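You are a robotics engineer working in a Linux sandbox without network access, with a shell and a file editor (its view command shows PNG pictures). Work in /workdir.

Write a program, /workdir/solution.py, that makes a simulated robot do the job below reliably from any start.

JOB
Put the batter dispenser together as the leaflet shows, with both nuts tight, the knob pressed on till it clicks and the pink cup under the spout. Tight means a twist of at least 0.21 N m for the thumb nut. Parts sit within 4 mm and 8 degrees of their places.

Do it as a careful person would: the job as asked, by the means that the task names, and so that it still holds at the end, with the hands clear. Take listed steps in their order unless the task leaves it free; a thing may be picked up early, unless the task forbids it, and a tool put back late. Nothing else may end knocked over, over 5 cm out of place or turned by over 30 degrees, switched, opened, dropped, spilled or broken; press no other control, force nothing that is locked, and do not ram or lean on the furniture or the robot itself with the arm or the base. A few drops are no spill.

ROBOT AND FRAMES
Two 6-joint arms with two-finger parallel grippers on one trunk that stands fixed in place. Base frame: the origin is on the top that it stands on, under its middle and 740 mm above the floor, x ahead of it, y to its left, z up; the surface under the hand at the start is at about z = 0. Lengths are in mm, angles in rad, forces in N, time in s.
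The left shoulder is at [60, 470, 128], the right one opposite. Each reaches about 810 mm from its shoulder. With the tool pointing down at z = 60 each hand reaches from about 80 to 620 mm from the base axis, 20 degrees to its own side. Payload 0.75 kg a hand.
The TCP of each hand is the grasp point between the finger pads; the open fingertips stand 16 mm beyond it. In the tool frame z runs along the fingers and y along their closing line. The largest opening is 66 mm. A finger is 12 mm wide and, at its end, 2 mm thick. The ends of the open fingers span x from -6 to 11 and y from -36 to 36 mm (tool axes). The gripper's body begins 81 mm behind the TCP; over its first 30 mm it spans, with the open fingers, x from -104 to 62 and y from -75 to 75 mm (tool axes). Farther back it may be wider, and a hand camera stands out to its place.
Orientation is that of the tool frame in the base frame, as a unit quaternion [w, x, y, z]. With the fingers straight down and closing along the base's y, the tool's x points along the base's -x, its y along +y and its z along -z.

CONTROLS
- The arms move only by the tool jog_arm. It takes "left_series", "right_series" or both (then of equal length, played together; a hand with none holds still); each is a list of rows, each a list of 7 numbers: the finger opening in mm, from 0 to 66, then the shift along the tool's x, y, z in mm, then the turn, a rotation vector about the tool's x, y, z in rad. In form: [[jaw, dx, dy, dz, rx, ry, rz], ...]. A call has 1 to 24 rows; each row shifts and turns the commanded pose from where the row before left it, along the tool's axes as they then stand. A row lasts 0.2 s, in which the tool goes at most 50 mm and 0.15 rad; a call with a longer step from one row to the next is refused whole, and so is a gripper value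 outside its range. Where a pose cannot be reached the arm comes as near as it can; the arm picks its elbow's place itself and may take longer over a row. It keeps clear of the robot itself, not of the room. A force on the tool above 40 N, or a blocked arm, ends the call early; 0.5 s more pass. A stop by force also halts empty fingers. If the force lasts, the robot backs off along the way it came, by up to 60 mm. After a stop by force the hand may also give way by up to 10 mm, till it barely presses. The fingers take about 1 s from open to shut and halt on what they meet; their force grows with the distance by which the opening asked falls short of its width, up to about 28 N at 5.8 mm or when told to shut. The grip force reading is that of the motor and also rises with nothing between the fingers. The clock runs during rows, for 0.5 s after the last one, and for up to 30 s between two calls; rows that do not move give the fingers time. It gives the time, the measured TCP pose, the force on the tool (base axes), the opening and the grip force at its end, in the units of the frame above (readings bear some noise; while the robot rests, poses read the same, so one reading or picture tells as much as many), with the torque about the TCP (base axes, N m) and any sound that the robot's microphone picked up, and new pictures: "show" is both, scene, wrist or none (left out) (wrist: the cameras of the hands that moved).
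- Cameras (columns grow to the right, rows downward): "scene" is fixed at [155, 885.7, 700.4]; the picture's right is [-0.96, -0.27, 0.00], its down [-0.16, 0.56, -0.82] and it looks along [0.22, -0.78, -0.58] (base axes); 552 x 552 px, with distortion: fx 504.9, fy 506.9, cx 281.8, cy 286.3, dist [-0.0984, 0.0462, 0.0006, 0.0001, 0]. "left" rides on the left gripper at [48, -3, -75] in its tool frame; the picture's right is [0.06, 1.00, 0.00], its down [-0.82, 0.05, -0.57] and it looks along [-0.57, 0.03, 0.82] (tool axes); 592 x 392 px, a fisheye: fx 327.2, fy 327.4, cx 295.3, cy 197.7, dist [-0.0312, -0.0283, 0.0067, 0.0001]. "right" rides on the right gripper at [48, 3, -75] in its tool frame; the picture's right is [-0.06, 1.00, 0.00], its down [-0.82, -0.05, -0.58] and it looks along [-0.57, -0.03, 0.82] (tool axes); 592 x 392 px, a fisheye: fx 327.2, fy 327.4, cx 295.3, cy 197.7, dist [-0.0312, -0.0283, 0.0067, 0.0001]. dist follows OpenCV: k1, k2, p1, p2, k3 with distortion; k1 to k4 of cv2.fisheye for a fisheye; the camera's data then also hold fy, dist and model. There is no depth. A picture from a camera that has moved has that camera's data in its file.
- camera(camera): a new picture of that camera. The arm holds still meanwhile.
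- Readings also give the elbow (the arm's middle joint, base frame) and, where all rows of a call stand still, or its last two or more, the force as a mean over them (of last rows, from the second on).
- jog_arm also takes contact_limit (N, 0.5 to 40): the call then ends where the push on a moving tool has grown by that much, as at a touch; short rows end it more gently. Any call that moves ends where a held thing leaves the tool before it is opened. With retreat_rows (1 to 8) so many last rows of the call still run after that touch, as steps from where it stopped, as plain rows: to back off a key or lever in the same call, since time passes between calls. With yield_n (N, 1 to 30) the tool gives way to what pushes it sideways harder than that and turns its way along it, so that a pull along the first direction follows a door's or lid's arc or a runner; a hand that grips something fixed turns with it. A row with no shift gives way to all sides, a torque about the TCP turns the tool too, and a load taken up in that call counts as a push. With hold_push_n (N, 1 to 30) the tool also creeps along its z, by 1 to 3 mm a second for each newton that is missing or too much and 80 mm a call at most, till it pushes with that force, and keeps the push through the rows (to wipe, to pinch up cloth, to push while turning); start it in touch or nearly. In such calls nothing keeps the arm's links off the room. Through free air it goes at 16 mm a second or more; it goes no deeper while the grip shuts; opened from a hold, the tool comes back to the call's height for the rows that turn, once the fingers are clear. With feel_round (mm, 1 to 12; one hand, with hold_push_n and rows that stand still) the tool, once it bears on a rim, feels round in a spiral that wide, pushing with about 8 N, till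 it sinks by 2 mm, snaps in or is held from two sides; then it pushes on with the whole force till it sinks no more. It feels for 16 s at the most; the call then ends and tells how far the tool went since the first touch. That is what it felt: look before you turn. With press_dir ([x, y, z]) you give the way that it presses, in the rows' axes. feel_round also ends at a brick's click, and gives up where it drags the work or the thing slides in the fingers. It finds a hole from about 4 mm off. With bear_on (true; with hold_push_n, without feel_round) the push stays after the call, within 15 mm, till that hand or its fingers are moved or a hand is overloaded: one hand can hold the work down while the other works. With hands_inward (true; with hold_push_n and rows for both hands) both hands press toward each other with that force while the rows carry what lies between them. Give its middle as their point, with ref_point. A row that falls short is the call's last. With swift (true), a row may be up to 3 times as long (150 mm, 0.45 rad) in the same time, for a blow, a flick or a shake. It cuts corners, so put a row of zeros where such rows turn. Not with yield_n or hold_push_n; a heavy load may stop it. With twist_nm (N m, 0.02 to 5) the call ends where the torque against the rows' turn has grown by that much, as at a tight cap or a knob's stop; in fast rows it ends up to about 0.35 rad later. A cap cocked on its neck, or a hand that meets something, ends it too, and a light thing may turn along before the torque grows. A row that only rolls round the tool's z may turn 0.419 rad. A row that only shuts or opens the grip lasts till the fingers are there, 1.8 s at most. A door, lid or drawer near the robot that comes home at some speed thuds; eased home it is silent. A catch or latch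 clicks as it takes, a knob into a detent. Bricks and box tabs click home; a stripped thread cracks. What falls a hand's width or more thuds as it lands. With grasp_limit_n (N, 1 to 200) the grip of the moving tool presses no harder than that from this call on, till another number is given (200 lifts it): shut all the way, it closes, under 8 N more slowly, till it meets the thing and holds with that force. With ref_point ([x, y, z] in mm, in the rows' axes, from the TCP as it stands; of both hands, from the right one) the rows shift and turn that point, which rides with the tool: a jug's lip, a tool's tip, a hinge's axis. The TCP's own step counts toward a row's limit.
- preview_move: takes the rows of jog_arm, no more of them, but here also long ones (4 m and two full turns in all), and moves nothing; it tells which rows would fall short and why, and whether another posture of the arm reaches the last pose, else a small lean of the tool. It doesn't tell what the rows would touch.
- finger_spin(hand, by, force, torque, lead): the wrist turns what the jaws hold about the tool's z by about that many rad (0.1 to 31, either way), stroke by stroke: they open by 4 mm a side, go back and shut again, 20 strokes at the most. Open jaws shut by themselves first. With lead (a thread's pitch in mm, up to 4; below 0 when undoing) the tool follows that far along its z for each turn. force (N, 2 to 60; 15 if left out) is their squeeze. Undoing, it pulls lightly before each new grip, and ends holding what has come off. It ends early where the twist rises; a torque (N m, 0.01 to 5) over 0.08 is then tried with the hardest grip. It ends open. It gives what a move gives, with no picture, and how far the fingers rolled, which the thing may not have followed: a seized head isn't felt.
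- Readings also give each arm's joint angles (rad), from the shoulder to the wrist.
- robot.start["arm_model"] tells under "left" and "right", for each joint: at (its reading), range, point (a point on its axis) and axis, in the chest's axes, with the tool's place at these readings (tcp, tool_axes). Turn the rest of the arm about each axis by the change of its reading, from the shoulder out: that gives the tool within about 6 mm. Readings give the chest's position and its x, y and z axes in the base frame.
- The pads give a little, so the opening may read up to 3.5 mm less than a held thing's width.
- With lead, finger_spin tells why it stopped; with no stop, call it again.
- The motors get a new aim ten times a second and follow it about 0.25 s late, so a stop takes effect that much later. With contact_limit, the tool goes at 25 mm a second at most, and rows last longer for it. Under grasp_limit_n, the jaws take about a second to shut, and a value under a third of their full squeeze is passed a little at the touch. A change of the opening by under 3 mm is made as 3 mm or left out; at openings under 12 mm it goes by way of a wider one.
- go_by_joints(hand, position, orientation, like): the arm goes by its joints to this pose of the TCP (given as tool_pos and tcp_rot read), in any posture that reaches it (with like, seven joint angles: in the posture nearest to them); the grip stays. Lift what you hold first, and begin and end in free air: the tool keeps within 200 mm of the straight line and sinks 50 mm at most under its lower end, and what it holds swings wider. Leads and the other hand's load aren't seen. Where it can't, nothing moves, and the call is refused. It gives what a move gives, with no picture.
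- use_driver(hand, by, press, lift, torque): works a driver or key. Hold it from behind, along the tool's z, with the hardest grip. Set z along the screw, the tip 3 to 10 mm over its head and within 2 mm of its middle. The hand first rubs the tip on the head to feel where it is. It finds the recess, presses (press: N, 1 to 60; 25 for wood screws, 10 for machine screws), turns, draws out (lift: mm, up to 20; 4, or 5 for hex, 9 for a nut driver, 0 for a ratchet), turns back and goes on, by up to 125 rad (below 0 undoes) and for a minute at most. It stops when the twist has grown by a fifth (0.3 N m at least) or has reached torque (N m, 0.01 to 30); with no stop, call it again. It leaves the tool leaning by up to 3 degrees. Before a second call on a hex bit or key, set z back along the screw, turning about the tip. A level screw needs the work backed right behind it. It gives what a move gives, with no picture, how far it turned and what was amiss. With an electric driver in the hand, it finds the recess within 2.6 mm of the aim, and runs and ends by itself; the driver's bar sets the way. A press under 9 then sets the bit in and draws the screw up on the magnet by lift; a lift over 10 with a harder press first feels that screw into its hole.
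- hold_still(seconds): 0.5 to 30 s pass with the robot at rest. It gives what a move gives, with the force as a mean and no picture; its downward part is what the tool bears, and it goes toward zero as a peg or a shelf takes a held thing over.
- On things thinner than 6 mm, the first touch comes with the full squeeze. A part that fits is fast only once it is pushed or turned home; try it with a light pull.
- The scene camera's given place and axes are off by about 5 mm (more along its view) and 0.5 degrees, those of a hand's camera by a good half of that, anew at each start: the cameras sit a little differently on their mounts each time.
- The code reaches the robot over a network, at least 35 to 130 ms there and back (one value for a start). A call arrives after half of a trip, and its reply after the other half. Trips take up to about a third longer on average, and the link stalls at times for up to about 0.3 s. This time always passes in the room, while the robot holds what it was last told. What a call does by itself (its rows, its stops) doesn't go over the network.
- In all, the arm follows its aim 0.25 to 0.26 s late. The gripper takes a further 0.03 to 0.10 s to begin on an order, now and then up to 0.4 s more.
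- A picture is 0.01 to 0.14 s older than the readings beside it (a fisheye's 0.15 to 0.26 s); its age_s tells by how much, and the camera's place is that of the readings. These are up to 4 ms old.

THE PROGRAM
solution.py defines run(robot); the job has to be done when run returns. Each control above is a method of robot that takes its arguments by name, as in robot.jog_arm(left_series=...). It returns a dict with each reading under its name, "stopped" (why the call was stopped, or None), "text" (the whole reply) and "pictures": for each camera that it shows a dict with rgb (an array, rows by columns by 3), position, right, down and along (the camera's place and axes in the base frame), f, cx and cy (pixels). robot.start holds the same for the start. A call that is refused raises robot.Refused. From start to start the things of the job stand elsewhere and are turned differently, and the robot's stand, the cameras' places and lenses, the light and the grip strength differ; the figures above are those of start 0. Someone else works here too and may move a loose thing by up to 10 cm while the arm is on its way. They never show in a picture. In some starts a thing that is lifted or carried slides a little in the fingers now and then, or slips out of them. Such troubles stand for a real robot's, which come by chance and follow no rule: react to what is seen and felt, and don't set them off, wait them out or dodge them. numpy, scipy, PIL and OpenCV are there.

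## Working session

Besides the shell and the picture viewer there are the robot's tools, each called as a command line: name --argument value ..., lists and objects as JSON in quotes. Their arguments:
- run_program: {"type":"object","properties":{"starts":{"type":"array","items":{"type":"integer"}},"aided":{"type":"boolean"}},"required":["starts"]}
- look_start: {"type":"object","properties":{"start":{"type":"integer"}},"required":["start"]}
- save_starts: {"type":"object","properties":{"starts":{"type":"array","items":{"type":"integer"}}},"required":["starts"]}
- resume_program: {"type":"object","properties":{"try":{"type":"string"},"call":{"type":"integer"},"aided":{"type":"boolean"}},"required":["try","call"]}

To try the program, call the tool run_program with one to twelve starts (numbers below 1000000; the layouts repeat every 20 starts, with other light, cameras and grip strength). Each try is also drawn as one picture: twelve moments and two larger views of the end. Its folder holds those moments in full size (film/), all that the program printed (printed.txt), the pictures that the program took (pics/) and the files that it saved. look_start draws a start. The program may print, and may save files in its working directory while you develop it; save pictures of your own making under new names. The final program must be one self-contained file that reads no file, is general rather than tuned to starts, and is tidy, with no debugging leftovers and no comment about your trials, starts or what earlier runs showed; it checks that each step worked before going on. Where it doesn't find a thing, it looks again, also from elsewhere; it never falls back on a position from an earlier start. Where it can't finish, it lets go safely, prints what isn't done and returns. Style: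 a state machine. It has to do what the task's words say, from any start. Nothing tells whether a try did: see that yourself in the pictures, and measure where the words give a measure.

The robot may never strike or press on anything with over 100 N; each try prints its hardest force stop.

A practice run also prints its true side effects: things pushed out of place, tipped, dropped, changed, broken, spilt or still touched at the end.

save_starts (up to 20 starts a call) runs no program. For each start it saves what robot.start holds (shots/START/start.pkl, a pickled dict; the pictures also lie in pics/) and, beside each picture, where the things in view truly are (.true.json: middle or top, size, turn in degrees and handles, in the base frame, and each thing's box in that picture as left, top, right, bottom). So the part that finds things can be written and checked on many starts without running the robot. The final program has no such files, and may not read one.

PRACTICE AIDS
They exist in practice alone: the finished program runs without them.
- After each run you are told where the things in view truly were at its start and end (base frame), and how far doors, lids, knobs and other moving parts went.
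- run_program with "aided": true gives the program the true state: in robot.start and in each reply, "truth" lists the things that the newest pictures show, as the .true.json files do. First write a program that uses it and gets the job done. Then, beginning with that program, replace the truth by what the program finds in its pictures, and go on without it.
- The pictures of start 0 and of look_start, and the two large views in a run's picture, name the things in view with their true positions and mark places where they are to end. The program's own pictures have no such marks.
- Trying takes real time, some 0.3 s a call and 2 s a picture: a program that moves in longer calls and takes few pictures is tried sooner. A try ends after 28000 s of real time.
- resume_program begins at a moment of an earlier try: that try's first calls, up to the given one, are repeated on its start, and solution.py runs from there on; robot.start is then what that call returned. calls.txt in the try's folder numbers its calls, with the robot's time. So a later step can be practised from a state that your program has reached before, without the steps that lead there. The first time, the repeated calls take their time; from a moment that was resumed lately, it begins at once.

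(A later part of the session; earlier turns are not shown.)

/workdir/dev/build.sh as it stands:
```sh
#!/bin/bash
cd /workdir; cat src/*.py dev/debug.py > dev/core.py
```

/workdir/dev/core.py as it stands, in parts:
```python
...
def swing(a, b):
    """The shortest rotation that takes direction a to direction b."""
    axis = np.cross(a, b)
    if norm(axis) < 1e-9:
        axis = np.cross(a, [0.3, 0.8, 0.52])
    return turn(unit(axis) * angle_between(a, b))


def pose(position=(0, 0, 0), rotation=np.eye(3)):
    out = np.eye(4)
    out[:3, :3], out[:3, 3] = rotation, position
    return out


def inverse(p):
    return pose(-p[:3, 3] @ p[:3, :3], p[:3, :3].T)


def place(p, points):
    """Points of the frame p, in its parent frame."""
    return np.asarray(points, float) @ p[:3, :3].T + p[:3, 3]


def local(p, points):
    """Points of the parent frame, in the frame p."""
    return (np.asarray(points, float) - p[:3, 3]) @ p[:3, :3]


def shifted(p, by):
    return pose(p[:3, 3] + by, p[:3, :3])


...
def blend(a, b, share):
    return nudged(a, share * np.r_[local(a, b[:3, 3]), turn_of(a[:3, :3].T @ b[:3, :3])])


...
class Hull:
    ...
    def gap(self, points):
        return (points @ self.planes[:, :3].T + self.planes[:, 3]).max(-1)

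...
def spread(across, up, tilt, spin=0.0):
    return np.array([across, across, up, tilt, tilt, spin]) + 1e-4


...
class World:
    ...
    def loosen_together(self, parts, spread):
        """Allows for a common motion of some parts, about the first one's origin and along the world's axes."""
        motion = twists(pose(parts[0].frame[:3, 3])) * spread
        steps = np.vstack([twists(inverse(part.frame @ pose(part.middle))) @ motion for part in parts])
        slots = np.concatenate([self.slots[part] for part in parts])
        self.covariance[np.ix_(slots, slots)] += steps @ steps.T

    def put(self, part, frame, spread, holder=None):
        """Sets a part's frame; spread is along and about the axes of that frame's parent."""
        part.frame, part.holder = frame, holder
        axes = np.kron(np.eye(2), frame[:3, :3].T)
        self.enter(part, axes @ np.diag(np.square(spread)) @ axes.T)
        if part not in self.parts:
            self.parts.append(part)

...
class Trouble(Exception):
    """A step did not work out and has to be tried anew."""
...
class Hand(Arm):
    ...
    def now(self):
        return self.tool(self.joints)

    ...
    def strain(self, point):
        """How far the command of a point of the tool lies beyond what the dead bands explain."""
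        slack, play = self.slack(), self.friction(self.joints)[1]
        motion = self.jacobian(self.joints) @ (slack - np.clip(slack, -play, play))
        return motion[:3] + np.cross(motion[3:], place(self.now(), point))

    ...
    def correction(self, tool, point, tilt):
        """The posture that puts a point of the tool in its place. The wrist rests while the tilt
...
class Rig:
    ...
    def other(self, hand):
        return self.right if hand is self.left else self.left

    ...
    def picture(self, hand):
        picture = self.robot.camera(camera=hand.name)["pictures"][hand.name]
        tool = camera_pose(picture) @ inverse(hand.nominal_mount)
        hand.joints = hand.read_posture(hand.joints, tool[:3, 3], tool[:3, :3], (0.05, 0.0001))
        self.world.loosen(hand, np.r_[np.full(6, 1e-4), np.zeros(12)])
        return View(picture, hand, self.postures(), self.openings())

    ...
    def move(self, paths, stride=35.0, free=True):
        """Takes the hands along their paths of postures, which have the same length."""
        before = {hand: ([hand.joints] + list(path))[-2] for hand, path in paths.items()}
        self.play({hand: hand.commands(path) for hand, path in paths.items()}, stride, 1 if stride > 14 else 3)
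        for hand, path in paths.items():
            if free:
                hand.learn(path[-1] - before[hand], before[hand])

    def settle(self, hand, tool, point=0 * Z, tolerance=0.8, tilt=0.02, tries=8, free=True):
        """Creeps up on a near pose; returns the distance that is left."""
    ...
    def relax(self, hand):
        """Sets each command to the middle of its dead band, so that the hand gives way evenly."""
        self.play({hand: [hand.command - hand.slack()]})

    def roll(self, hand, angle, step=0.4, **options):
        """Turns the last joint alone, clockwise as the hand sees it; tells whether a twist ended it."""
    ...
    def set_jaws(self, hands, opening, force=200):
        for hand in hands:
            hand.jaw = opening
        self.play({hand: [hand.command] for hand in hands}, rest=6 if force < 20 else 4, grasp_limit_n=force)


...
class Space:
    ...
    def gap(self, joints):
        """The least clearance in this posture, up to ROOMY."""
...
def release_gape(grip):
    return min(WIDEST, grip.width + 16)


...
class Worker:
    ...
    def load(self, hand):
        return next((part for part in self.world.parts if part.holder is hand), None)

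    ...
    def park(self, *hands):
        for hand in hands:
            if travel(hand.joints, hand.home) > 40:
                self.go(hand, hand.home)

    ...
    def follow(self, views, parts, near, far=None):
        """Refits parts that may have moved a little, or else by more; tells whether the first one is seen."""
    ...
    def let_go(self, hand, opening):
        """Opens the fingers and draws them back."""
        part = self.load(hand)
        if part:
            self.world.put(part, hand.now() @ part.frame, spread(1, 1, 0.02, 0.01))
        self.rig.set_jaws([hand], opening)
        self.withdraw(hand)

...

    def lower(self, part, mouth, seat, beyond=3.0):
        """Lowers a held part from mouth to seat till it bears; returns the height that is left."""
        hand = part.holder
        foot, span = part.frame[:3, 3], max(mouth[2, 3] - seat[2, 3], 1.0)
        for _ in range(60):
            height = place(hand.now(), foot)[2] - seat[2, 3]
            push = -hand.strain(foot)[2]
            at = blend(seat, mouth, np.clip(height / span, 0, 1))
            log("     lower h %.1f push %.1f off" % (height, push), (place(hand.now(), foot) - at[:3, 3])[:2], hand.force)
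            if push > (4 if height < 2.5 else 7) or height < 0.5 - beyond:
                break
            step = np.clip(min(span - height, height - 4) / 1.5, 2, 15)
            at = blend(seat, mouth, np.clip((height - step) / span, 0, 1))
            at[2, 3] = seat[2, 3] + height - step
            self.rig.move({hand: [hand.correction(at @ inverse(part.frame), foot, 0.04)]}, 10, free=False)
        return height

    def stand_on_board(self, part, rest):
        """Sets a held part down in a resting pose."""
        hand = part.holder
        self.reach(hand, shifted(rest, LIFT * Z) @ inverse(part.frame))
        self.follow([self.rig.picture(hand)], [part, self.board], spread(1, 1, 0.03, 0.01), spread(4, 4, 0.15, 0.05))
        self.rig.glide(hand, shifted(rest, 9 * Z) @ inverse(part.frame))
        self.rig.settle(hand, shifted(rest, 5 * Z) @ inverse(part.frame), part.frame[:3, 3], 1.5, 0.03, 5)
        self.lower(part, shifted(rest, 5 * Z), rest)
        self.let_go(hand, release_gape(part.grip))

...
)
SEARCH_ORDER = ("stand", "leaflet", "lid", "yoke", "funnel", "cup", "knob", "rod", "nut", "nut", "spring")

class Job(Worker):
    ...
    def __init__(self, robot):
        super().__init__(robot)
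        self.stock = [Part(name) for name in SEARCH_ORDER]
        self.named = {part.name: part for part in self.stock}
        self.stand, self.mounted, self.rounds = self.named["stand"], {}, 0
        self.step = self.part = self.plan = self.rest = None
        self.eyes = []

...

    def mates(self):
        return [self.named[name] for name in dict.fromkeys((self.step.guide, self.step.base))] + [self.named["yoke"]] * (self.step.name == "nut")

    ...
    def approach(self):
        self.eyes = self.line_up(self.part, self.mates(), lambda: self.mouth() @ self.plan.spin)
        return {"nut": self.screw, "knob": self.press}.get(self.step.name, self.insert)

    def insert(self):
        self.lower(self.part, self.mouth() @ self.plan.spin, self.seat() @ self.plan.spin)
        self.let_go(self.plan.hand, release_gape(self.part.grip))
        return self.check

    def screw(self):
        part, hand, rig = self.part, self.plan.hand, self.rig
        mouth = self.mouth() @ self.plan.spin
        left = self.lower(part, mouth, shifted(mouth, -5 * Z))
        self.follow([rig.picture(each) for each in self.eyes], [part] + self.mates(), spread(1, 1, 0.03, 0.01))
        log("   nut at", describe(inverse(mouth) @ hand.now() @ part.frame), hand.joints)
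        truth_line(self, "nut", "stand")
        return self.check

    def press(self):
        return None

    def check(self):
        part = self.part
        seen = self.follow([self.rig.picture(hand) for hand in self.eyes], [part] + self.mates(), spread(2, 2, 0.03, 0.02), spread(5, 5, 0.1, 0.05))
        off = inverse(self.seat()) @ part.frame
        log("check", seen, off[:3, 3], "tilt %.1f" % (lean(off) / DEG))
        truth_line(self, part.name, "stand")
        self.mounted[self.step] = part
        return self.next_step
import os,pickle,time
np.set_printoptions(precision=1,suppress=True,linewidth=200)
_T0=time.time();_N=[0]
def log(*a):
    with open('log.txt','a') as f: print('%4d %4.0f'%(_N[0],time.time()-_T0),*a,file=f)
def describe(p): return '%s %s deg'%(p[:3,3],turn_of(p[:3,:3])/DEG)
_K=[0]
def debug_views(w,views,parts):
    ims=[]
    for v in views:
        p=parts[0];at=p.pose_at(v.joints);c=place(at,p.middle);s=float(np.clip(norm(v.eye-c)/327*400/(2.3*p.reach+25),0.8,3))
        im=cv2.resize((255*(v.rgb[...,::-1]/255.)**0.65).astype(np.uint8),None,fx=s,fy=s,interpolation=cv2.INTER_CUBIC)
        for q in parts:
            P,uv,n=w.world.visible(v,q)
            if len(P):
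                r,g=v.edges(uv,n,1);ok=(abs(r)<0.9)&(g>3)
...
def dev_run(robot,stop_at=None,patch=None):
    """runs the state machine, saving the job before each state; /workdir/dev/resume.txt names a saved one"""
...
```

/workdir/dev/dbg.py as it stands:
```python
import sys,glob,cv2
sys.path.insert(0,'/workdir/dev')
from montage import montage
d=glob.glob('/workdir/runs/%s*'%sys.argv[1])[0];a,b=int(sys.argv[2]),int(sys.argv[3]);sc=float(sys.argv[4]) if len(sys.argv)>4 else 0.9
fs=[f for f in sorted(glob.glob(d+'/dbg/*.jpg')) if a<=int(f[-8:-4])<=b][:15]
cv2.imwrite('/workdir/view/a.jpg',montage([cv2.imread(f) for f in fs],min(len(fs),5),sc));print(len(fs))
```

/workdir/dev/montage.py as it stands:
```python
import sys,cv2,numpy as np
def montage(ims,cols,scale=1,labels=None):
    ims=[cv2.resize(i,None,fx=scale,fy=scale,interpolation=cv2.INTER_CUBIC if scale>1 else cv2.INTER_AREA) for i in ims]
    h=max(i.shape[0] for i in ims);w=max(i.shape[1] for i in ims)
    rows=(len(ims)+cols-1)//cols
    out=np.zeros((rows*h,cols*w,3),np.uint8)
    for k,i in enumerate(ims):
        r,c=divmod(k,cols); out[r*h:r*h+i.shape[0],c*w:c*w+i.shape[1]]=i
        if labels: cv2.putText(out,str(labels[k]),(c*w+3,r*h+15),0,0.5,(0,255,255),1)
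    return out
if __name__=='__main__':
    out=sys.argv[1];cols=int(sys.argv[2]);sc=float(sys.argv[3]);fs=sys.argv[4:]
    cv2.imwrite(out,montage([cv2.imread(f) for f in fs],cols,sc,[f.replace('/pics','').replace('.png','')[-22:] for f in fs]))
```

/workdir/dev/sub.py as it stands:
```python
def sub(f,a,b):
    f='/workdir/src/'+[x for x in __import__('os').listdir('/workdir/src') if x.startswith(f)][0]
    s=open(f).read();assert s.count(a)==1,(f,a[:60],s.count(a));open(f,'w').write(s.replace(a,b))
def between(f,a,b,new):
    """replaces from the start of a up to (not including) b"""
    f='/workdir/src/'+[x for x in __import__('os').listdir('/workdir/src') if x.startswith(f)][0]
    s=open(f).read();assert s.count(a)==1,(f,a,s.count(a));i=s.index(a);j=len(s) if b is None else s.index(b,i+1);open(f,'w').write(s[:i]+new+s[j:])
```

```bash
cd /workdir; d=$(ls -d runs/018*); echo $d; grep -v "bonus\|119.0" $d/log.txt | cut -c1-400; tail -5 $d/printed.txt; python3 dev/dbg.py 018 150 300 0.9
```

```text
runs/018_start34
 182    0 STATE check first nut tight
 185    6 stroke 0 False twist 0.06 [ 1088.5   325.   1216.2   -59.2  1573.2 -2792.9] [-2.   4.7 -7. ]
 189   10    follow nut 5 0.55 407 [52. 58. 88. 86. 96. 96.]
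 189   10    TRUTH dispenser stand [281.0, -22.0, 103.0] -90.0 0 [12.0, 193.0]
 189   10    TRUTH thumb nut [282.0, 73.0, 195.0] 172.0 0 [187.0, 204.0]
 189   10   nut [-0.1 -0.3  7.1] [-2.6  5.4 80.1] deg
 189   10   hand off [-1.   1.1 -0. ] [1.6 1.  0. ] deg
 193   12   miss 0.44
 196   18 stroke 1 False twist 0.05 [ 1078.8   347.3  1177.7   -37.   1617.6 -2789. ] [-0.9  0.3  0.5]
 200   21    follow nut 5 0.56 397 [57. 54. 88. 81. 89. 95.]
 200   21    TRUTH dispenser stand [281.0, -22.0, 103.0] -90.0 0 [12.0, 193.0]
 200   21    TRUTH thumb nut [282.0, 73.0, 194.0] -147.0 0 [186.0, 203.0]
 200   21   nut [0.4 0.6 5.9] [-0.2 -0.2 40.6] deg
 200   21   hand off [-1.1 -0.9 -2.5] [ 0.1 -0.   0. ] deg
 207   25   miss 0.58
 210   31 stroke 2 False twist 0.07 [ 1078.8   354.6  1172.9   -38.1  1619.7 -2793. ] [ 1.1 -2.7 -0.2]
 214   34    follow nut 5 0.57 404 [61. 53. 85. 72. 90. 96.]
 214   34    TRUTH dispenser stand [281.0, -22.0, 103.0] -90.0 0 [12.0, 193.0]
 214   34    TRUTH thumb nut [282.0, 73.0, 193.0] -100.0 0 [185.0, 202.0]
 214   34   nut [0.3 0.5 4.7] [-0.4 -0.1 39.6] deg
 214   34   hand off [-0.6 -0.3 -0.8] [ 0.  -0.5  0. ] deg
 215   35   miss 0.36
 218   41 stroke 3 False twist 0.03 [ 1080.    354.   1172.6   -40.   1624.7 -2792.9] [-0.4  0.4 -0.1]
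 222   44    follow nut 5 0.55 401 [61. 49. 84. 72. 89. 94.]
 222   44    TRUTH dispenser stand [281.0, -22.0, 103.0] -90.0 0 [12.0, 193.0]
 222   44    TRUTH thumb nut [282.0, 73.0, 192.0] -60.0 0 [184.0, 201.0]
 222   44   nut [0.3 0.5 3.6] [-0.7 -0.3 39.7] deg
 222   44   hand off [-1.6 -0.3 -2.4] [-0.  -0.9 -0. ] deg
 228   47   miss 0.40
 231   53 stroke 4 False twist 0.02 [ 1078.5   344.4  1192.9   -38.1  1599.  -2790.9] [-0.7  0.8  0.1]
 235   56    follow nut 5 0.53 398 [61. 44. 88. 75. 90. 95.]
 235   56    TRUTH dispenser stand [282.0, -22.0, 103.0] -90.0 0 [12.0, 193.0]
 235   56    TRUTH thumb nut [282.0, 73.0, 191.0] -12.0 0 [183.0, 200.0]
 235   56   nut [0.3 0.5 2.5] [ 0.  -0.1 40.1] deg
 235   56   hand off [-0.3 -0.  -2.1] [0.2 0.1 0. ] deg
 238   57   miss 0.43
 241   63 stroke 5 False twist 0.04 [ 1078.5   348.7  1195.8   -38.2  1600.1 -2792.8] [-0.5 -1.   1. ]
 245   66    follow nut 5 0.56 405 [57. 54. 82. 73. 89. 96.]
 245   66    TRUTH dispenser stand [282.0, -22.0, 103.0] -90.0 0 [12.0, 193.0]
 245   66    TRUTH thumb nut [282.0, 73.0, 190.0] 27.0 0 [181.0, 198.0]
 245   66   nut [0.3 0.6 1.2] [-0.3 -0.2 39.7] deg
 245   66   hand off [-0.3 -0.1 -0.5] [ 0.1 -0.2 -0. ] deg
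 245   66   miss 0.44
 248   75 stroke 6 False twist 0.03 [ 1079.4   347.4  1197.5   -41.8  1595.3 -2791. ] [ 1.  -3.7  0.6]
 252   78    follow nut 5 0.53 400 [58. 47. 88. 78. 91. 95.]
 252   78    TRUTH dispenser stand [282.0, -22.0, 103.0] -90.0 0 [12.0, 193.0]
 252   78    TRUTH thumb nut [282.0, 73.0, 189.0] 68.0 0 [180.0, 197.0]
 252   78   nut [0.4 0.4 0.2] [-0.4  0.  40.1] deg
 252   78   hand off [-0.9 -0.1 -1.5] [ 0.3 -0.3  0. ] deg
 260   84   miss 0.77
 263   89   <jog_arm> stopped in row 8 (left hand): the torque grew by the amount asked; the commanded pose is now the measured one stopped in row 8 (left hand): the torque grew by the amount asked; the commanded pose is now the measured one
 263   89 stroke 7 True twist -0.13 [1080.6  349.5 1195.6  -39.8 1605.3  962.1] [-1.5  3.   0.2]
 263   89 twist -0.13
 264   90    TRUTH dispenser stand [282.0, -22.0, 103.0] -91.0 0 [12.0, 193.0]
 264   90    TRUTH thumb nut [283.0, 73.0, 188.0] -40.0 0 [180.0, 197.0]
 265   91 fine 0 twist 0.20 q6 967 slack -35 [ 0.9 -1.8  5.2]
 266   92 fine 1 twist 0.21 q6 941 slack -39 [-1.1  2.7 -0.4]
 267   93 fine 2 twist 0.23 q6 911 slack -39 [-0.1  1.2  1.7]
 268   94 fine 3 twist 0.25 q6 881 slack -39 [-1.   0.5  1.9]
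 269   95 fine 4 twist 0.33 q6 846 slack -34 [-3.1  3.3 -0.3]
 270   96 fine 5 twist 0.27 q6 826 slack -44 [-1.   0.   1.4]
 271   97 fine 6 twist 0.26 q6 794 slack -42 [-1.9  2.6 -0.2]
 272   98 fine 7 twist 0.30 q6 763 slack -41 [0.3 1.2 0. ]
 273   99 fine 8 twist 0.31 q6 735 slack -43 [-0.1  1.3 -0.2]
 274  100 fine 9 twist 0.37 q6 712 slack -50 [-1.7  2.1 -0.3]
 275  101 fine 10 twist 0.40 q6 677 slack -45 [-0.9  1.3 -0.5]
 276  102 fine 11 twist 0.35 q6 653 slack -51 [-0.7  1.7 -0.1]
 277  103 fine 12 twist 0.40 q6 625 slack -53 [-0.8  2.   0.5]
 278  104 fine 13 twist 0.46 q6 593 slack -51 [-1.1  0.9  0. ]
 279  104    TRUTH dispenser stand [282.0, -22.0, 103.0] -91.0 0 [12.0, 193.0]
 279  104    TRUTH thumb nut [283.0, 73.0, 188.0] -52.0 0 [180.0, 197.0]
14
```

```bash
cd /workdir/dev
python3 - <<'E'
from sub import *
between('86',"    def lower(","    def stand_on_board(",'''    def lower(self, part, mouth, seat, guided=0.0):
        """Lowers a held part from mouth to seat till it bears; returns the height that is left.
        Below the height guided, the part is left to find its own way sideways."""
        hand, last = part.holder, np.inf
        foot, span = part.frame[:3, 3], max(mouth[2, 3] - seat[2, 3], 1.0)
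        for _ in range(60):
            here, push = place(hand.now(), foot), -hand.strain(foot)[2]
            height = here[2] - seat[2, 3]
            log("     lower h %.1f push %.1f off" % (height, push), (here - blend(seat, mouth, np.clip(height / span, 0, 1))[:3, 3])[:2], hand.force)
            if push > 12 or height < -2.5 or (push > (3.5 if height < 2 else 7) and last - height < 0.7):
                break
            step = 3.0 if height > span - 3 else np.clip((height - 3) / 2, 2.5, 14)
            at = blend(seat, mouth, np.clip((height - step) / span, 0, 1))
            at[2, 3], last = here[2] - step, height
            if height < guided:
                at[:2, 3] += np.clip(here - at[:3, 3], -2.5, 2.5)[:2] - 0.5 * hand.strain(foot)[:2]
            self.rig.move({hand: [hand.correction(at @ inverse(part.frame), foot, 0.04)]}, 10, free=False)
        return height

''')
between('90',"    def insert(self):","    def press(self):",'''    def insert(self):
        mouth, seat = self.mouth() @ self.plan.spin, self.seat() @ self.plan.spin
        if self.step.name == "spring":
            seat = shifted(seat, 22 * Z)
        self.lower(self.part, mouth, seat, dict(yoke=18, funnel=20, rod=20, cup=3, lid=4).get(self.step.name, 0))
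        self.let_go(self.plan.hand, release_gape(self.part.grip))
        return self.check

    def start_nut(self):
        part, hand = self.part, self.plan.hand
        mouth = self.mouth() @ self.plan.spin
        self.lower(part, mouth, shifted(mouth, -6 * Z), 4)
        self.rig.relax(hand)
        self.park(self.rig.other(hand))
        self.world.put(part, shifted(mouth, -6 * Z), spread(0.3, 1, 0.003))
        self.eyes, self.strokes = [hand], 0
        return self.stroke

    def roll_room(self, hand, sense):
        """How far the hand can roll round the nut in this sense."""
        space, step = self.planner.space(hand, release_gape(self.part.grip), [self.part]), -np.eye(6)[5] * hand.side * sense
        return next(angle for angle in np.arange(0, 7, 0.1) for joints in [hand.joints + (angle + 0.1) * step]
                    if joints[5] * step[5] > 2.85 or space.gap(joints) < 0)

    def nut_height(self):
        return local(self.seat(), self.part.frame[:3, 3])[2]

    def stroke(self):
        hand, self.strokes = self.plan.hand, self.strokes + 1
        if self.strokes > 24:
            raise Trouble("the nut does not run down")
        before = hand.joints[5]
        resisted = self.rig.roll(hand, self.roll_room(hand, 1), 0.3, twist_nm=0.1)
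        height = max(self.nut_height() - THREAD_PITCH * abs(hand.joints[5] - before) / (2 * np.pi), 0)
        self.world.put(self.part, self.seat() @ pose(height * Z), spread(0.3, 0.5, 0.003))
        log("   stroke", resisted, "twist %.2f height %.1f" % (hand.twist, height), hand.joints)
        return self.tighten if resisted and height < 1.5 else self.regrip

    def regrip(self):
        part, hand, rig = self.part, self.plan.hand, self.rig
        rig.set_jaws([hand], release_gape(part.grip))
        views = [rig.picture(hand)]
        rig.roll(hand, -self.roll_room(hand, -1))
        self.world.loosen_together(self.built() + [part], spread(1.5, 0, 0, 0.01))
        if not self.follow(views + [rig.picture(hand)], self.mates() + [part], spread(0.2, 0.2, 0.001)):
            raise Trouble("the stand has moved")
        axis = self.seat()
        tool = pose(place(axis, (self.nut_height() + 22) * Z), swing(hand.now()[:3, 2], -axis[:3, 2]) @ hand.now()[:3, :3])
        log("   nut", describe(inverse(axis) @ part.frame), "hand", describe(inverse(tool) @ hand.now()))
        rig.settle(hand, tool, 10 * Z, 0.8)
        rig.relax(hand)
        rig.set_jaws([hand], 0, 8)
        return self.stroke

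    def tighten(self):
        hand, twists = self.plan.hand, []
        self.rig.set_jaws([hand], 0)
        for _ in range(int(self.roll_room(hand, 1) / 0.04)):
            self.rig.roll(hand, 0.04)
            twists.append(hand.twist - WRIST_FRICTION)
            if len(twists) > 2 and np.mean(twists[-3:]) > TIGHT:
                log("   twists", np.round(100 * np.array(twists)))
                self.let_go(hand, release_gape(self.part.grip))
                return self.check
            if len(twists) > 5 and np.mean(twists[-3:]) < 0.06:
                break
        log("   twists", np.round(100 * np.array(twists)))
        return self.regrip

''')
sub('90','{"nut": self.screw,','{"nut": self.start_nut,')
sub('90','SEARCH_ORDER = (','THREAD_PITCH, TIGHT, WRIST_FRICTION = 1.25, 0.30, 0.05\nSEARCH_ORDER = (')
sub('90',"    def mates(self):","    def built(self):\n        return [self.stand] + list(self.mounted.values())\n\n    def mates(self):")
sub('90',"self.eyes = []","self.eyes, self.strokes = [], 0")
E
./build.sh; cd ..; cat > solution.py <<'E'
import sys;sys.path.insert(0,'/workdir/dev')
from core import *
def run(robot):
    dev_run(robot)
E
ls runs/016_start34/states; echo /workdir/runs/016_start34/states/0155_approach.pkl > dev/resume.txt
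```

```text
0106_approach.pkl
0119_insert.pkl
0130_check.pkl
0132_next_step.pkl
0137_choose_grasp.pkl
0137_pick.pkl
0155_approach.pkl
0173_screw.pkl
0182_check.pkl
```

resume_program --try "016_start34" --call 155 --aided true

```text
start 34: the program crashed; ended at 705 s after 223 calls; force stops 0; side effects: dispenser board is still touched; yoke nut is still touched; picture: runs/019_start34/film.png
truly, at the start (base frame, mm): dispenser stand middle [281.0, -22.0, 103.0], turned -90.0 degrees; small pink cup middle [408.0, -90.0, 27.0], turned -168.0 degrees; funnel yoke middle [301.0, 263.0, 28.0], turned 0.0 degrees; batter funnel middle [450.0, -338.0, 80.0], turned -39.0 degrees; valve rod middle [416.0, -207.0, 105.0], turned -90.0 degrees; valve spring middle [411.0, 16.0, 26.0], turned 103.0 degrees; funnel lid middle [229.0, -250.0, 27.0], turned 28.0 degrees; thumb nut middle [119.0, 159.0, 9.0], turned 144.0 degrees; thumb nut middle [396.0, 153.0, 21.0], turned 5.0 degrees; valve knob middle [349.0, 146.0, 25.0], turned -170.0 degrees; dispenser board middle [316.0, -22.0, 20.0], turned -90.0 degrees; dispenser leaflet middle [594.0, 285.0, 133.0], turned -89.0 degrees
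truly, at the end (base frame, mm): dispenser stand middle [279.0, -14.0, 107.0], turned -94.0 degrees; small pink cup middle [283.0, -15.0, 58.0], turned -145.0 degrees; funnel yoke middle [274.0, -14.0, 180.0], turned -94.0 degrees; batter funnel middle [450.0, -338.0, 80.0], turned -39.0 degrees; valve rod middle [416.0, -207.0, 105.0], turned -90.0 degrees; valve spring middle [411.0, 16.0, 26.0], turned 103.0 degrees; funnel lid middle [229.0, -250.0, 27.0], turned 28.0 degrees; thumb nut middle [265.0, -109.0, 199.0], turned 39.0 degrees; thumb nut middle [278.0, 81.0, 193.0], turned 135.0 degrees; valve knob middle [349.0, 146.0, 25.0], turned -170.0 degrees; dispenser board middle [316.0, -22.0, 20.0], turned -90.0 degrees; dispenser leaflet middle [594.0, 285.0, 133.0], turned -89.0 degrees
Traceback (most recent call last):
  File "solution.py", line 4, in run
    dev_run(robot)
    ~~~~~~~^^^^^^^
  File "/workdir/dev/core.py", line 2049, in dev_run
    state=job.advance(state) if hasattr(job,'advance') else state()
                                                            ~~~~~^^
  File "/workdir/dev/core.py", line 1945, in regrip
    raise Trouble("the stand has moved")
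core.Trouble: the stand has moved
```

```bash
cd /workdir; d=$(ls -d runs/019*); echo $d; grep -v "bonus\|STATE \(stroke\|regrip\)" $d/log.txt | cut -c1-200; tail -5 $d/printed.txt
```

```text
runs/019_start34
 155   42 STATE approach first nut tight
 159   46    follow nut 5 0.75 163 [76. 69. 93. 73. 97. 85.]
 169   52    lined up miss 1.31 [1.1 0.6 7.2] [-0.5  0.1 -0. ] deg
 171   54    follow nut 5 0.76 161 [76. 74. 97. 71. 98. 84.]
 177   58    lined up miss 0.39 [ 0.1 -0.4  2.2] [ 0.2 -0.3  0.1] deg
 177   58 STATE start_nut first nut tight
 177   58      lower h 8.2 push 0.1 off [-0.1 -0.4] [ 3.6 -5.2  0.8]
 178   58      lower h 5.7 push 1.1 off [-0.5  0.6] [0.  0.4 4.2]
 179   59      lower h 5.7 push 4.2 off [-0.3  0.6] [-2.5  5.5  0. ]
 180   60      lower h 5.2 push 6.4 off [-0.4  0.8] [-3.   7.2  4.2]
 181   61      lower h 4.9 push 9.4 off [-0.4  0.9] [-3.5  7.2  6.1]
 184   65    stroke False twist -0.02 height 6.4 [ 1.1  0.3  1.2 -0.1  1.6 -2.8]
 188   68    follow stand 5 0.81 107 [84. 68. 96. 97. 61. 56.]
 188   68    nut [0.7 0.5 6.7] [ 0.1 -0.1 -0. ] deg hand [-2.   1.1 -1.7] [ 1.8  2.1 -0. ] deg
 193   74    stroke False twist 0.06 height 5.6 [ 1.1  0.4  1.2 -0.   1.6 -2.8]
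 197   78    follow stand 5 0.87 109 [87. 87. 94. 93. 60. 57.]
 197   78    nut [0.5 0.5 5.9] [-0. -0.  0.] deg hand [-0.4 -0.3 -2.6] [-0.1  0.1  0. ] deg
 202   85    stroke False twist 0.09 height 4.8 [ 1.1  0.4  1.2 -0.   1.6 -2.8]
 206   88    follow stand 5 0.83 105 [88. 59. 97. 93. 56. 57.]
 206   88    nut [0.3 0.6 5. ] [-0. -0.  0.] deg hand [-0.7  2.7 -2.3] [-0.  -0.7 -0. ] deg
 211   93    stroke False twist 0.04 height 3.9 [ 1.1  0.4  1.2 -0.   1.6 -2.8]
 215   96    follow stand 5 0.86 112 [88. 78. 96. 95. 59. 60.]
 215   96    nut [0.3 0.5 3.9] [0. 0. 0.] deg hand [-0.2 -0.4 -3.1] [ 0.4 -0.6 -0. ] deg
 223  103    stroke False twist 0.03 height 2.8 [ 1.1  0.4  1.2 -0.   1.6 -2.8]
 227  106    follow stand 5 0.82 114 [86. 64. 96. 94. 55. 60.]
 227  106    nut [0.1 0.5 2.8] [-0. -0.  0.] deg hand [-0.7  1.6 -0.7] [ 0.3 -0.2  0. ] deg
 233  113    stroke False twist 0.05 height 1.7 [ 1.1  0.4  1.2 -0.1  1.6 -2.8]
 237  116    follow stand 5 0.82 119 [86. 67. 97. 94. 53. 61.]
 237  116    nut [0.1 0.4 1.7] [-0. -0.  0.] deg hand [-0.1  2.2 -2.8] [0.5 0.  0. ] deg
 243  123    stroke False twist 0.05 height 0.6 [ 1.1  0.4  1.2 -0.1  1.6 -2.8]
 247  126    follow stand 5 0.83 124 [86. 73. 91. 94. 58. 55.]
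 247  126    nut [0.1 0.3 0.6] [-0. -0.  0.] deg hand [ 0.8  2.1 -2.8] [ 0.7 -0.   0. ] deg
 252  135   <jog_arm> stopped in row 18 (left hand): the torque grew by the amount asked; the commanded pose is now the measured one stopped in row 18 (left hand): the torque grew by the amount asked;
 252  135    stroke True twist -0.12 height 0.0 [ 1.   0.4  1.2 -0.1  1.6 -2.1]
 252  135 STATE tighten first nut tight
 265  147    twists [ 4. 18. 14. 18. 19. 19. 28. 29. 25. 24. 31. 37.]
 267  148 STATE check first nut tight
 268  148    follow nut 5 0.21 133 [21. 18.  7.]
 268  149    follow nut 24 0.84 137 [84. 79. 89.]
 268  149 check True [ 4.  -4.2 -1.2] tilt 4.3
 268  149    TRUTH dispenser stand [291.0, -16.0, 103.0] -93.0 0 [12.0, 193.0]
 268  149    TRUTH thumb nut [119.0, 159.0, 9.0] 144.0 0 [0.0, 17.0]
 268  149    TRUTH thumb nut [295.0, 79.0, 188.0] 146.0 0 [180.0, 197.0]
 268  149 STATE next_step first nut tight
 274  154 STATE choose_grasp second nut tight
 274  155 plan right 0.34 pitch 15 [437.  -84.1  11.8]
 274  155 STATE pick second nut tight
 278  160    follow nut 5 0.69 146 [69.]
 278  160    follow nut 24 0.67 146 [67.]
 282  162    follow nut 5 0.59 169 [59.]
 282  162    follow nut 24 0.62 169 [62.]
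 287  164    grip miss 0.8 opening 30.4
 289  165    follow nut 5 0.55 130 [55.]
 289  165    follow nut 24 0.64 130 [64.]
 289  165    in hand [-1.1  0.2 -1.2] [-0.1  0.1 -0. ] deg
 289  165 STATE put_by second nut tight
 292  170    follow nut 5 0.59 130 [ 59. 100.]
 292  170    follow nut 24 0.86 130 [ 86. 100.]
 297  173      lower h 5.1 push -0.4 off [ 0.5 -0.4] [ 4.1  3.8 -2.2]
 298  174      lower h 4.4 push 0.4 off [ 0.2 -0.2] [-3.7 -5.6  0. ]
 299  175      lower h 3.0 push 2.1 off [0.3 0. ] [-2.1 -1.3  1.5]
 300  175      lower h 2.3 push 4.4 off [0.4 0.4] [-2.2 -2.5  3.9]
 301  177      lower h 2.4 push 5.9 off [0.9 1. ] [-4.9 -5.7  5.9]
 302  178      lower h 2.3 push 8.6 off [1.3 1.4] [ 0.  -1.4 11.3]
 304  180 STATE next_step second nut tight
 308  184 STATE choose_grasp second nut tight
 308  184 plan right 0.24 pitch 0 None
 308  184 STATE pick second nut tight
 310  186    follow nut 5 0.6 145 [60.]
 310  186    follow nut 24 0.61 145 [61.]
 315  188    follow nut 5 0.57 176 [57.]
 315  188    follow nut 24 0.57 176 [57.]
 321  192    grip miss 0.6 opening 30.8
 323  193    follow nut 5 0.71 135 [71.]
 323  193    follow nut 24 0.67 135 [67.]
 323  193    in hand [-0.9  0.4 -1.8] [ 0.9  0.7 -0.3] deg
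 323  193 STATE approach second nut tight
 327  199    follow nut 5 0.57 197 [64. 42. 77. 85. 97. 96.]
 327  199    follow nut 24 0.56 195 [56. 56. 79. 87. 97. 96.]
 337  205    lined up miss 0.59 [0.2 0.6 7.7] [ 0.5  0.1 -0.4] deg
 339  206    follow nut 5 0.63 197 [63. 63. 75. 88. 95. 95.]
 339  207    follow nut 24 0.65 194 [63. 71. 95. 87. 94. 95.]
 344  210    lined up miss 0.46 [-0.4 -0.1  1.8] [ 0.1 -0.4  0.5] deg
 344  210 STATE start_nut second nut tight
 344  210      lower h 7.8 push -0.2 off [-0.4 -0.1] [1.6 4.2 0.5]
 345  211      lower h 6.4 push 0.0 off [-0.6  0. ] [-1.9 -3.6  0.3]
 346  212      lower h 6.3 push 2.7 off [-0.6  0. ] [-1.3 -2.3  4.8]
 347  212      lower h 6.3 push 5.7 off [-0.5 -0. ] [-3.  -3.2  7.3]
 348  213      lower h 6.2 push 8.6 off [-0.4  0.1] [-2.7 -0.5 12. ]
 351  217    stroke False twist 0.02 height 6.4 [1.  0.2 1.4 0.  1.5 2.8]
 355  220    follow stand 5 0.81 110 [ 46.  91. 100.  97.  18.  23.]
 355  220    nut [-0.2  0.2  6.4] [-0.1 -0.1  0.1] deg hand [ 0.2  0.2 -3.3] [1.4 1.5 0. ] deg
 361  225   <jog_arm> stopped in row 18 (right hand): the torque grew by the amount asked; the commanded pose is now the measured one stopped in row 18 (right hand): the torque grew by the amount aske
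 361  225    stroke True twist -0.00 height 5.4 [1.  0.2 1.4 0.  1.5 2. ]
 365  229    follow stand 5 0.94 155 [94. 93. 95. 95. 20. 14.]
 365  229    nut [-0.2 -0.6  5.4] [-0.1 -0.   0.1] deg hand [ 1.  -7.2 -3.5] [ 1.  1. -0.] deg
 374  236   <jog_arm> stopped in row 18 (right hand): the torque grew by the amount asked; the commanded pose is now the measured one stopped in row 18 (right hand): the torque grew by the amount aske
 374  236    stroke True twist -0.07 height 4.5 [ 1.   0.2  1.4 -0.   1.6  1.9]
 378  241    follow stand 5 0.22 170 [ 3. 27. 16. 10.  7. 17.]
    state=job.advance(state) if hasattr(job,'advance') else state()
                                                            ~~~~~^^
  File "/workdir/dev/core.py", line 1945, in regrip
    raise Trouble("the stand has moved")
core.Trouble: the stand has moved
```

```bash
cd /workdir; cat > dev/tr.py <<'E'
import sys,glob,pickle,numpy as np
np.set_printoptions(precision=0,suppress=True,linewidth=200)
d=glob.glob('/workdir/runs/%s*'%sys.argv[1])[0];a,b=int(sys.argv[2]),int(sys.argv[3])
for f in sorted(glob.glob(d+'/views/*.pkl')):
    n=int(f[-8:-4])
    if a<=n<=b:
        v=pickle.load(open(f,'rb'))
        print(n,v['hand'][0],v['joints'][v['hand']]*1000,' | '.join('%s %s %d t%d %s'%(t['name'].split()[-1],np.array(t['centre']),t['yaw'],t['tilt'],np.array(t.get('foot_top_z',[0]))) for t in v['truth'] or [] if t['name'].split()[-1] in sys.argv[4:] and (t['centre'][2]>60 or len(sys.argv)==5)))
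E
python3 dev/tr.py 019 168 400 nut stand; python3 dev/dbg.py 019 327 400 0.9
```

```text
170 l [1084.  312. 1191.  -49. 1586.   -8.] stand [281. -22. 103.] -90 t0 [ 12. 193.] | nut [283.  71. 209.] -25 t3 [199. 219.]
171 r [1337. -130. 1618. -178. 1142.  326.] stand [281. -22. 103.] -90 t0 [ 12. 193.] | nut [283.  71. 209.] -25 t3 [199. 219.]
186 l [ 1090.   308.  1225.   -58.  1562. -2801.] stand [281. -22. 103.] -90 t0 [ 12. 193.] | nut [281.  73. 196.] 170 t0 [187. 204.]
188 l [1090.  307. 1225.  -57. 1563. 2791.] stand [281. -22. 103.] -90 t0 [ 12. 193.] | nut [281.  73. 196.] 170 t0 [187. 204.]
195 l [ 1079.   350.  1161.   -35.  1631. -2823.] stand [281. -22. 103.] -90 t0 [ 12. 193.] | nut [281.  73. 195.] -152 t0 [186. 203.]
197 l [1078.  350. 1161.  -36. 1628. 2769.] stand [281. -22. 103.] -90 t0 [ 12. 193.] | nut [281.  73. 195.] -152 t0 [186. 203.]
204 l [ 1082.   355.  1158.   -46.  1633. -2821.] stand [283. -21. 103.] -91 t0 [ 12. 193.] | nut [284.  74. 194.] -103 t0 [185. 202.]
206 l [1081.  355. 1156.  -43. 1639. 2773.] stand [283. -21. 103.] -91 t0 [ 12. 193.] | nut [284.  74. 194.] -103 t0 [185. 202.]
213 l [ 1079.   358.  1151.   -50.  1641. -2827.] stand [283. -21. 103.] -91 t0 [ 12. 193.] | nut [284.  74. 193.] -66 t0 [184. 201.]
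215 l [1078.  358. 1153.  -50. 1635. 2769.] stand [283. -21. 103.] -91 t0 [ 12. 193.] | nut [284.  74. 193.] -66 t0 [184. 201.]
225 l [ 1074.   353.  1173.   -50.  1610. -2835.] stand [285. -21. 103.] -92 t0 [ 12. 193.] | nut [287.  74. 192.] -25 t0 [183. 200.]
227 l [1073.  352. 1174.  -45. 1614. 2756.] stand [285. -21. 103.] -92 t0 [ 12. 193.] | nut [287.  74. 192.] -25 t0 [183. 200.]
235 l [ 1071.   353.  1170.   -50.  1609. -2831.] stand [286. -20. 103.] -92 t0 [ 12. 193.] | nut [290.  75. 190.] 18 t0 [182. 199.]
237 l [1069.  352. 1169.  -46. 1613. 2751.] stand [286. -20. 103.] -92 t0 [ 12. 193.] | nut [290.  75. 190.] 18 t0 [182. 199.]
245 l [ 1065.   359.  1164.   -54.  1613. -2833.] stand [287. -20. 103.] -93 t0 [ 12. 193.] | nut [292.  75. 189.] 56 t0 [181. 198.]
247 l [1066.  358. 1163.  -49. 1612. 2758.] stand [287. -20. 103.] -93 t0 [ 12. 193.] | nut [292.  75. 189.] 56 t0 [181. 198.]
268 l [ 1047.   369.   978.   -65.  1763. -2601.] stand [291. -16. 103.] -93 t0 [ 12. 193.] | nut [295.  79. 188.] 146 t0 [180. 197.]
271 l [1436. -120. 2181.  -43. 1145.   16.] stand [291. -16. 103.] -93 t0 [ 12. 193.] | nut [295.  79. 188.] 146 t0 [180. 197.]
274 l [1420.   81. 1959.   -4. 1005. 2764.] stand [291. -16. 103.] -93 t0 [ 12. 193.] | nut [295.  79. 188.] 146 t0 [180. 197.]
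278 r [1483.  902.  676.   -5. 1298.  -93.] stand [291. -16. 103.] -93 t0 [ 12. 193.]
282 r [1468.  915.  725.   22. 1233. -101.] stand [291. -16. 103.] -93 t0 [ 12. 193.]
289 r [1468.  974.  568.   24. 1359.  -82.] stand [291. -16. 103.] -93 t0 [ 12. 193.]
292 r [ 807.  511. 1376.   -0.  997.   21.] stand [291. -16. 103.] -93 t0 [ 12. 193.] | nut [430. -84.  63.] 99 t1 [55. 72.]
306 r [  678.   763.   613.   -89.  1760. -1775.] stand [291. -16. 103.] -93 t0 [ 12. 193.] | nut [295.  79. 188.] 146 t0 [180. 197.]
308 r [  678.   774.   599.   -93.  1757. -1772.] stand [291. -16. 103.] -93 t0 [ 12. 193.] | nut [295.  79. 188.] 146 t0 [180. 197.]
310 r [ 797.  744.  918.   -5. 1485. -243.] stand [291. -16. 103.] -93 t0 [ 12. 193.]
315 r [ 802.  764.  982.  -10. 1408. -236.] stand [291. -16. 103.] -93 t0 [ 12. 193.]
323 r [ 798.  766.  933.    1. 1468. -234.] stand [291. -16. 103.] -93 t0 [ 12. 193.]
326 r [ 995.  180. 1338.    7. 1588.    1.] stand [291. -16. 103.] -93 t0 [ 12. 193.] | nut [ 285. -116.  219.] 96 t3 [209. 228.]
327 l [  711.   457.  1086.   690.  1459. -1459.] stand [291. -16. 103.] -93 t0 [ 12. 193.] | nut [ 285. -116.  219.] 96 t3 [209. 228.] | nut [295.  79. 188.] 146 t0 [180. 197.]
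338 r [ 993.  187. 1362.   19. 1563.    9.] stand [291. -16. 103.] -93 t0 [ 12. 193.] | nut [ 284. -114.  209.] 96 t3 [200. 218.] | nut [295.  79. 188.] 146 t0 [180. 197.]
339 l [  713.   461.  1082.   691.  1457. -1459.] stand [291. -16. 103.] -93 t0 [ 12. 193.] | nut [ 284. -114.  209.] 96 t3 [200. 218.] | nut [295.  79. 188.] 146 t0 [180. 197.]
353 r [ 994.  183. 1387.   18. 1529. 2793.] stand [291. -16. 103.] -93 t0 [ 12. 193.] | nut [ 282. -118.  195.] -49 t55 [172. 217.] | nut [295.  79. 188.] 146 t0 [180. 197.]
355 r [  995.   182.  1388.    13.  1530. -2800.] stand [291. -16. 103.] -93 t0 [ 12. 193.] | nut [ 282. -118.  195.] -49 t55 [172. 217.] | nut [295.  79. 188.] 146 t0 [180. 197.]
363 r [1014.  204. 1358.   13. 1548. 2047.] stand [291. -16. 103.] -93 t0 [ 12. 193.] | nut [ 287. -116.  196.] 27 t37 [178. 215.] | nut [295.  79. 188.] 146 t0 [180. 197.]
365 r [ 1013.   203.  1362.     9.  1547. -2748.] stand [291. -16. 103.] -93 t0 [ 12. 193.] | nut [ 288. -108.  197.] 105 t23 [180. 213.] | nut [295.  79. 188.] 146 t0 [180. 197.]
376 r [ 985.  203. 1361.  -30. 1570. 1859.] stand [273.  -6. 103.] -86 t0 [ 12. 193.] | nut [ 281. -101.  196.] -150 t0 [187. 204.] | nut [266.  88. 188.] 143 t0 [180. 197.]
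378 r [  991.   195.  1349.   -29.  1555. -2822.] stand [279. -14. 107.] -94 t5 [ 11. 202.] | nut [ 265. -109.  199.] 39 t5 [189. 210.] | nut [278.  81. 193.] 135 t5 [182. 203.]
14
```

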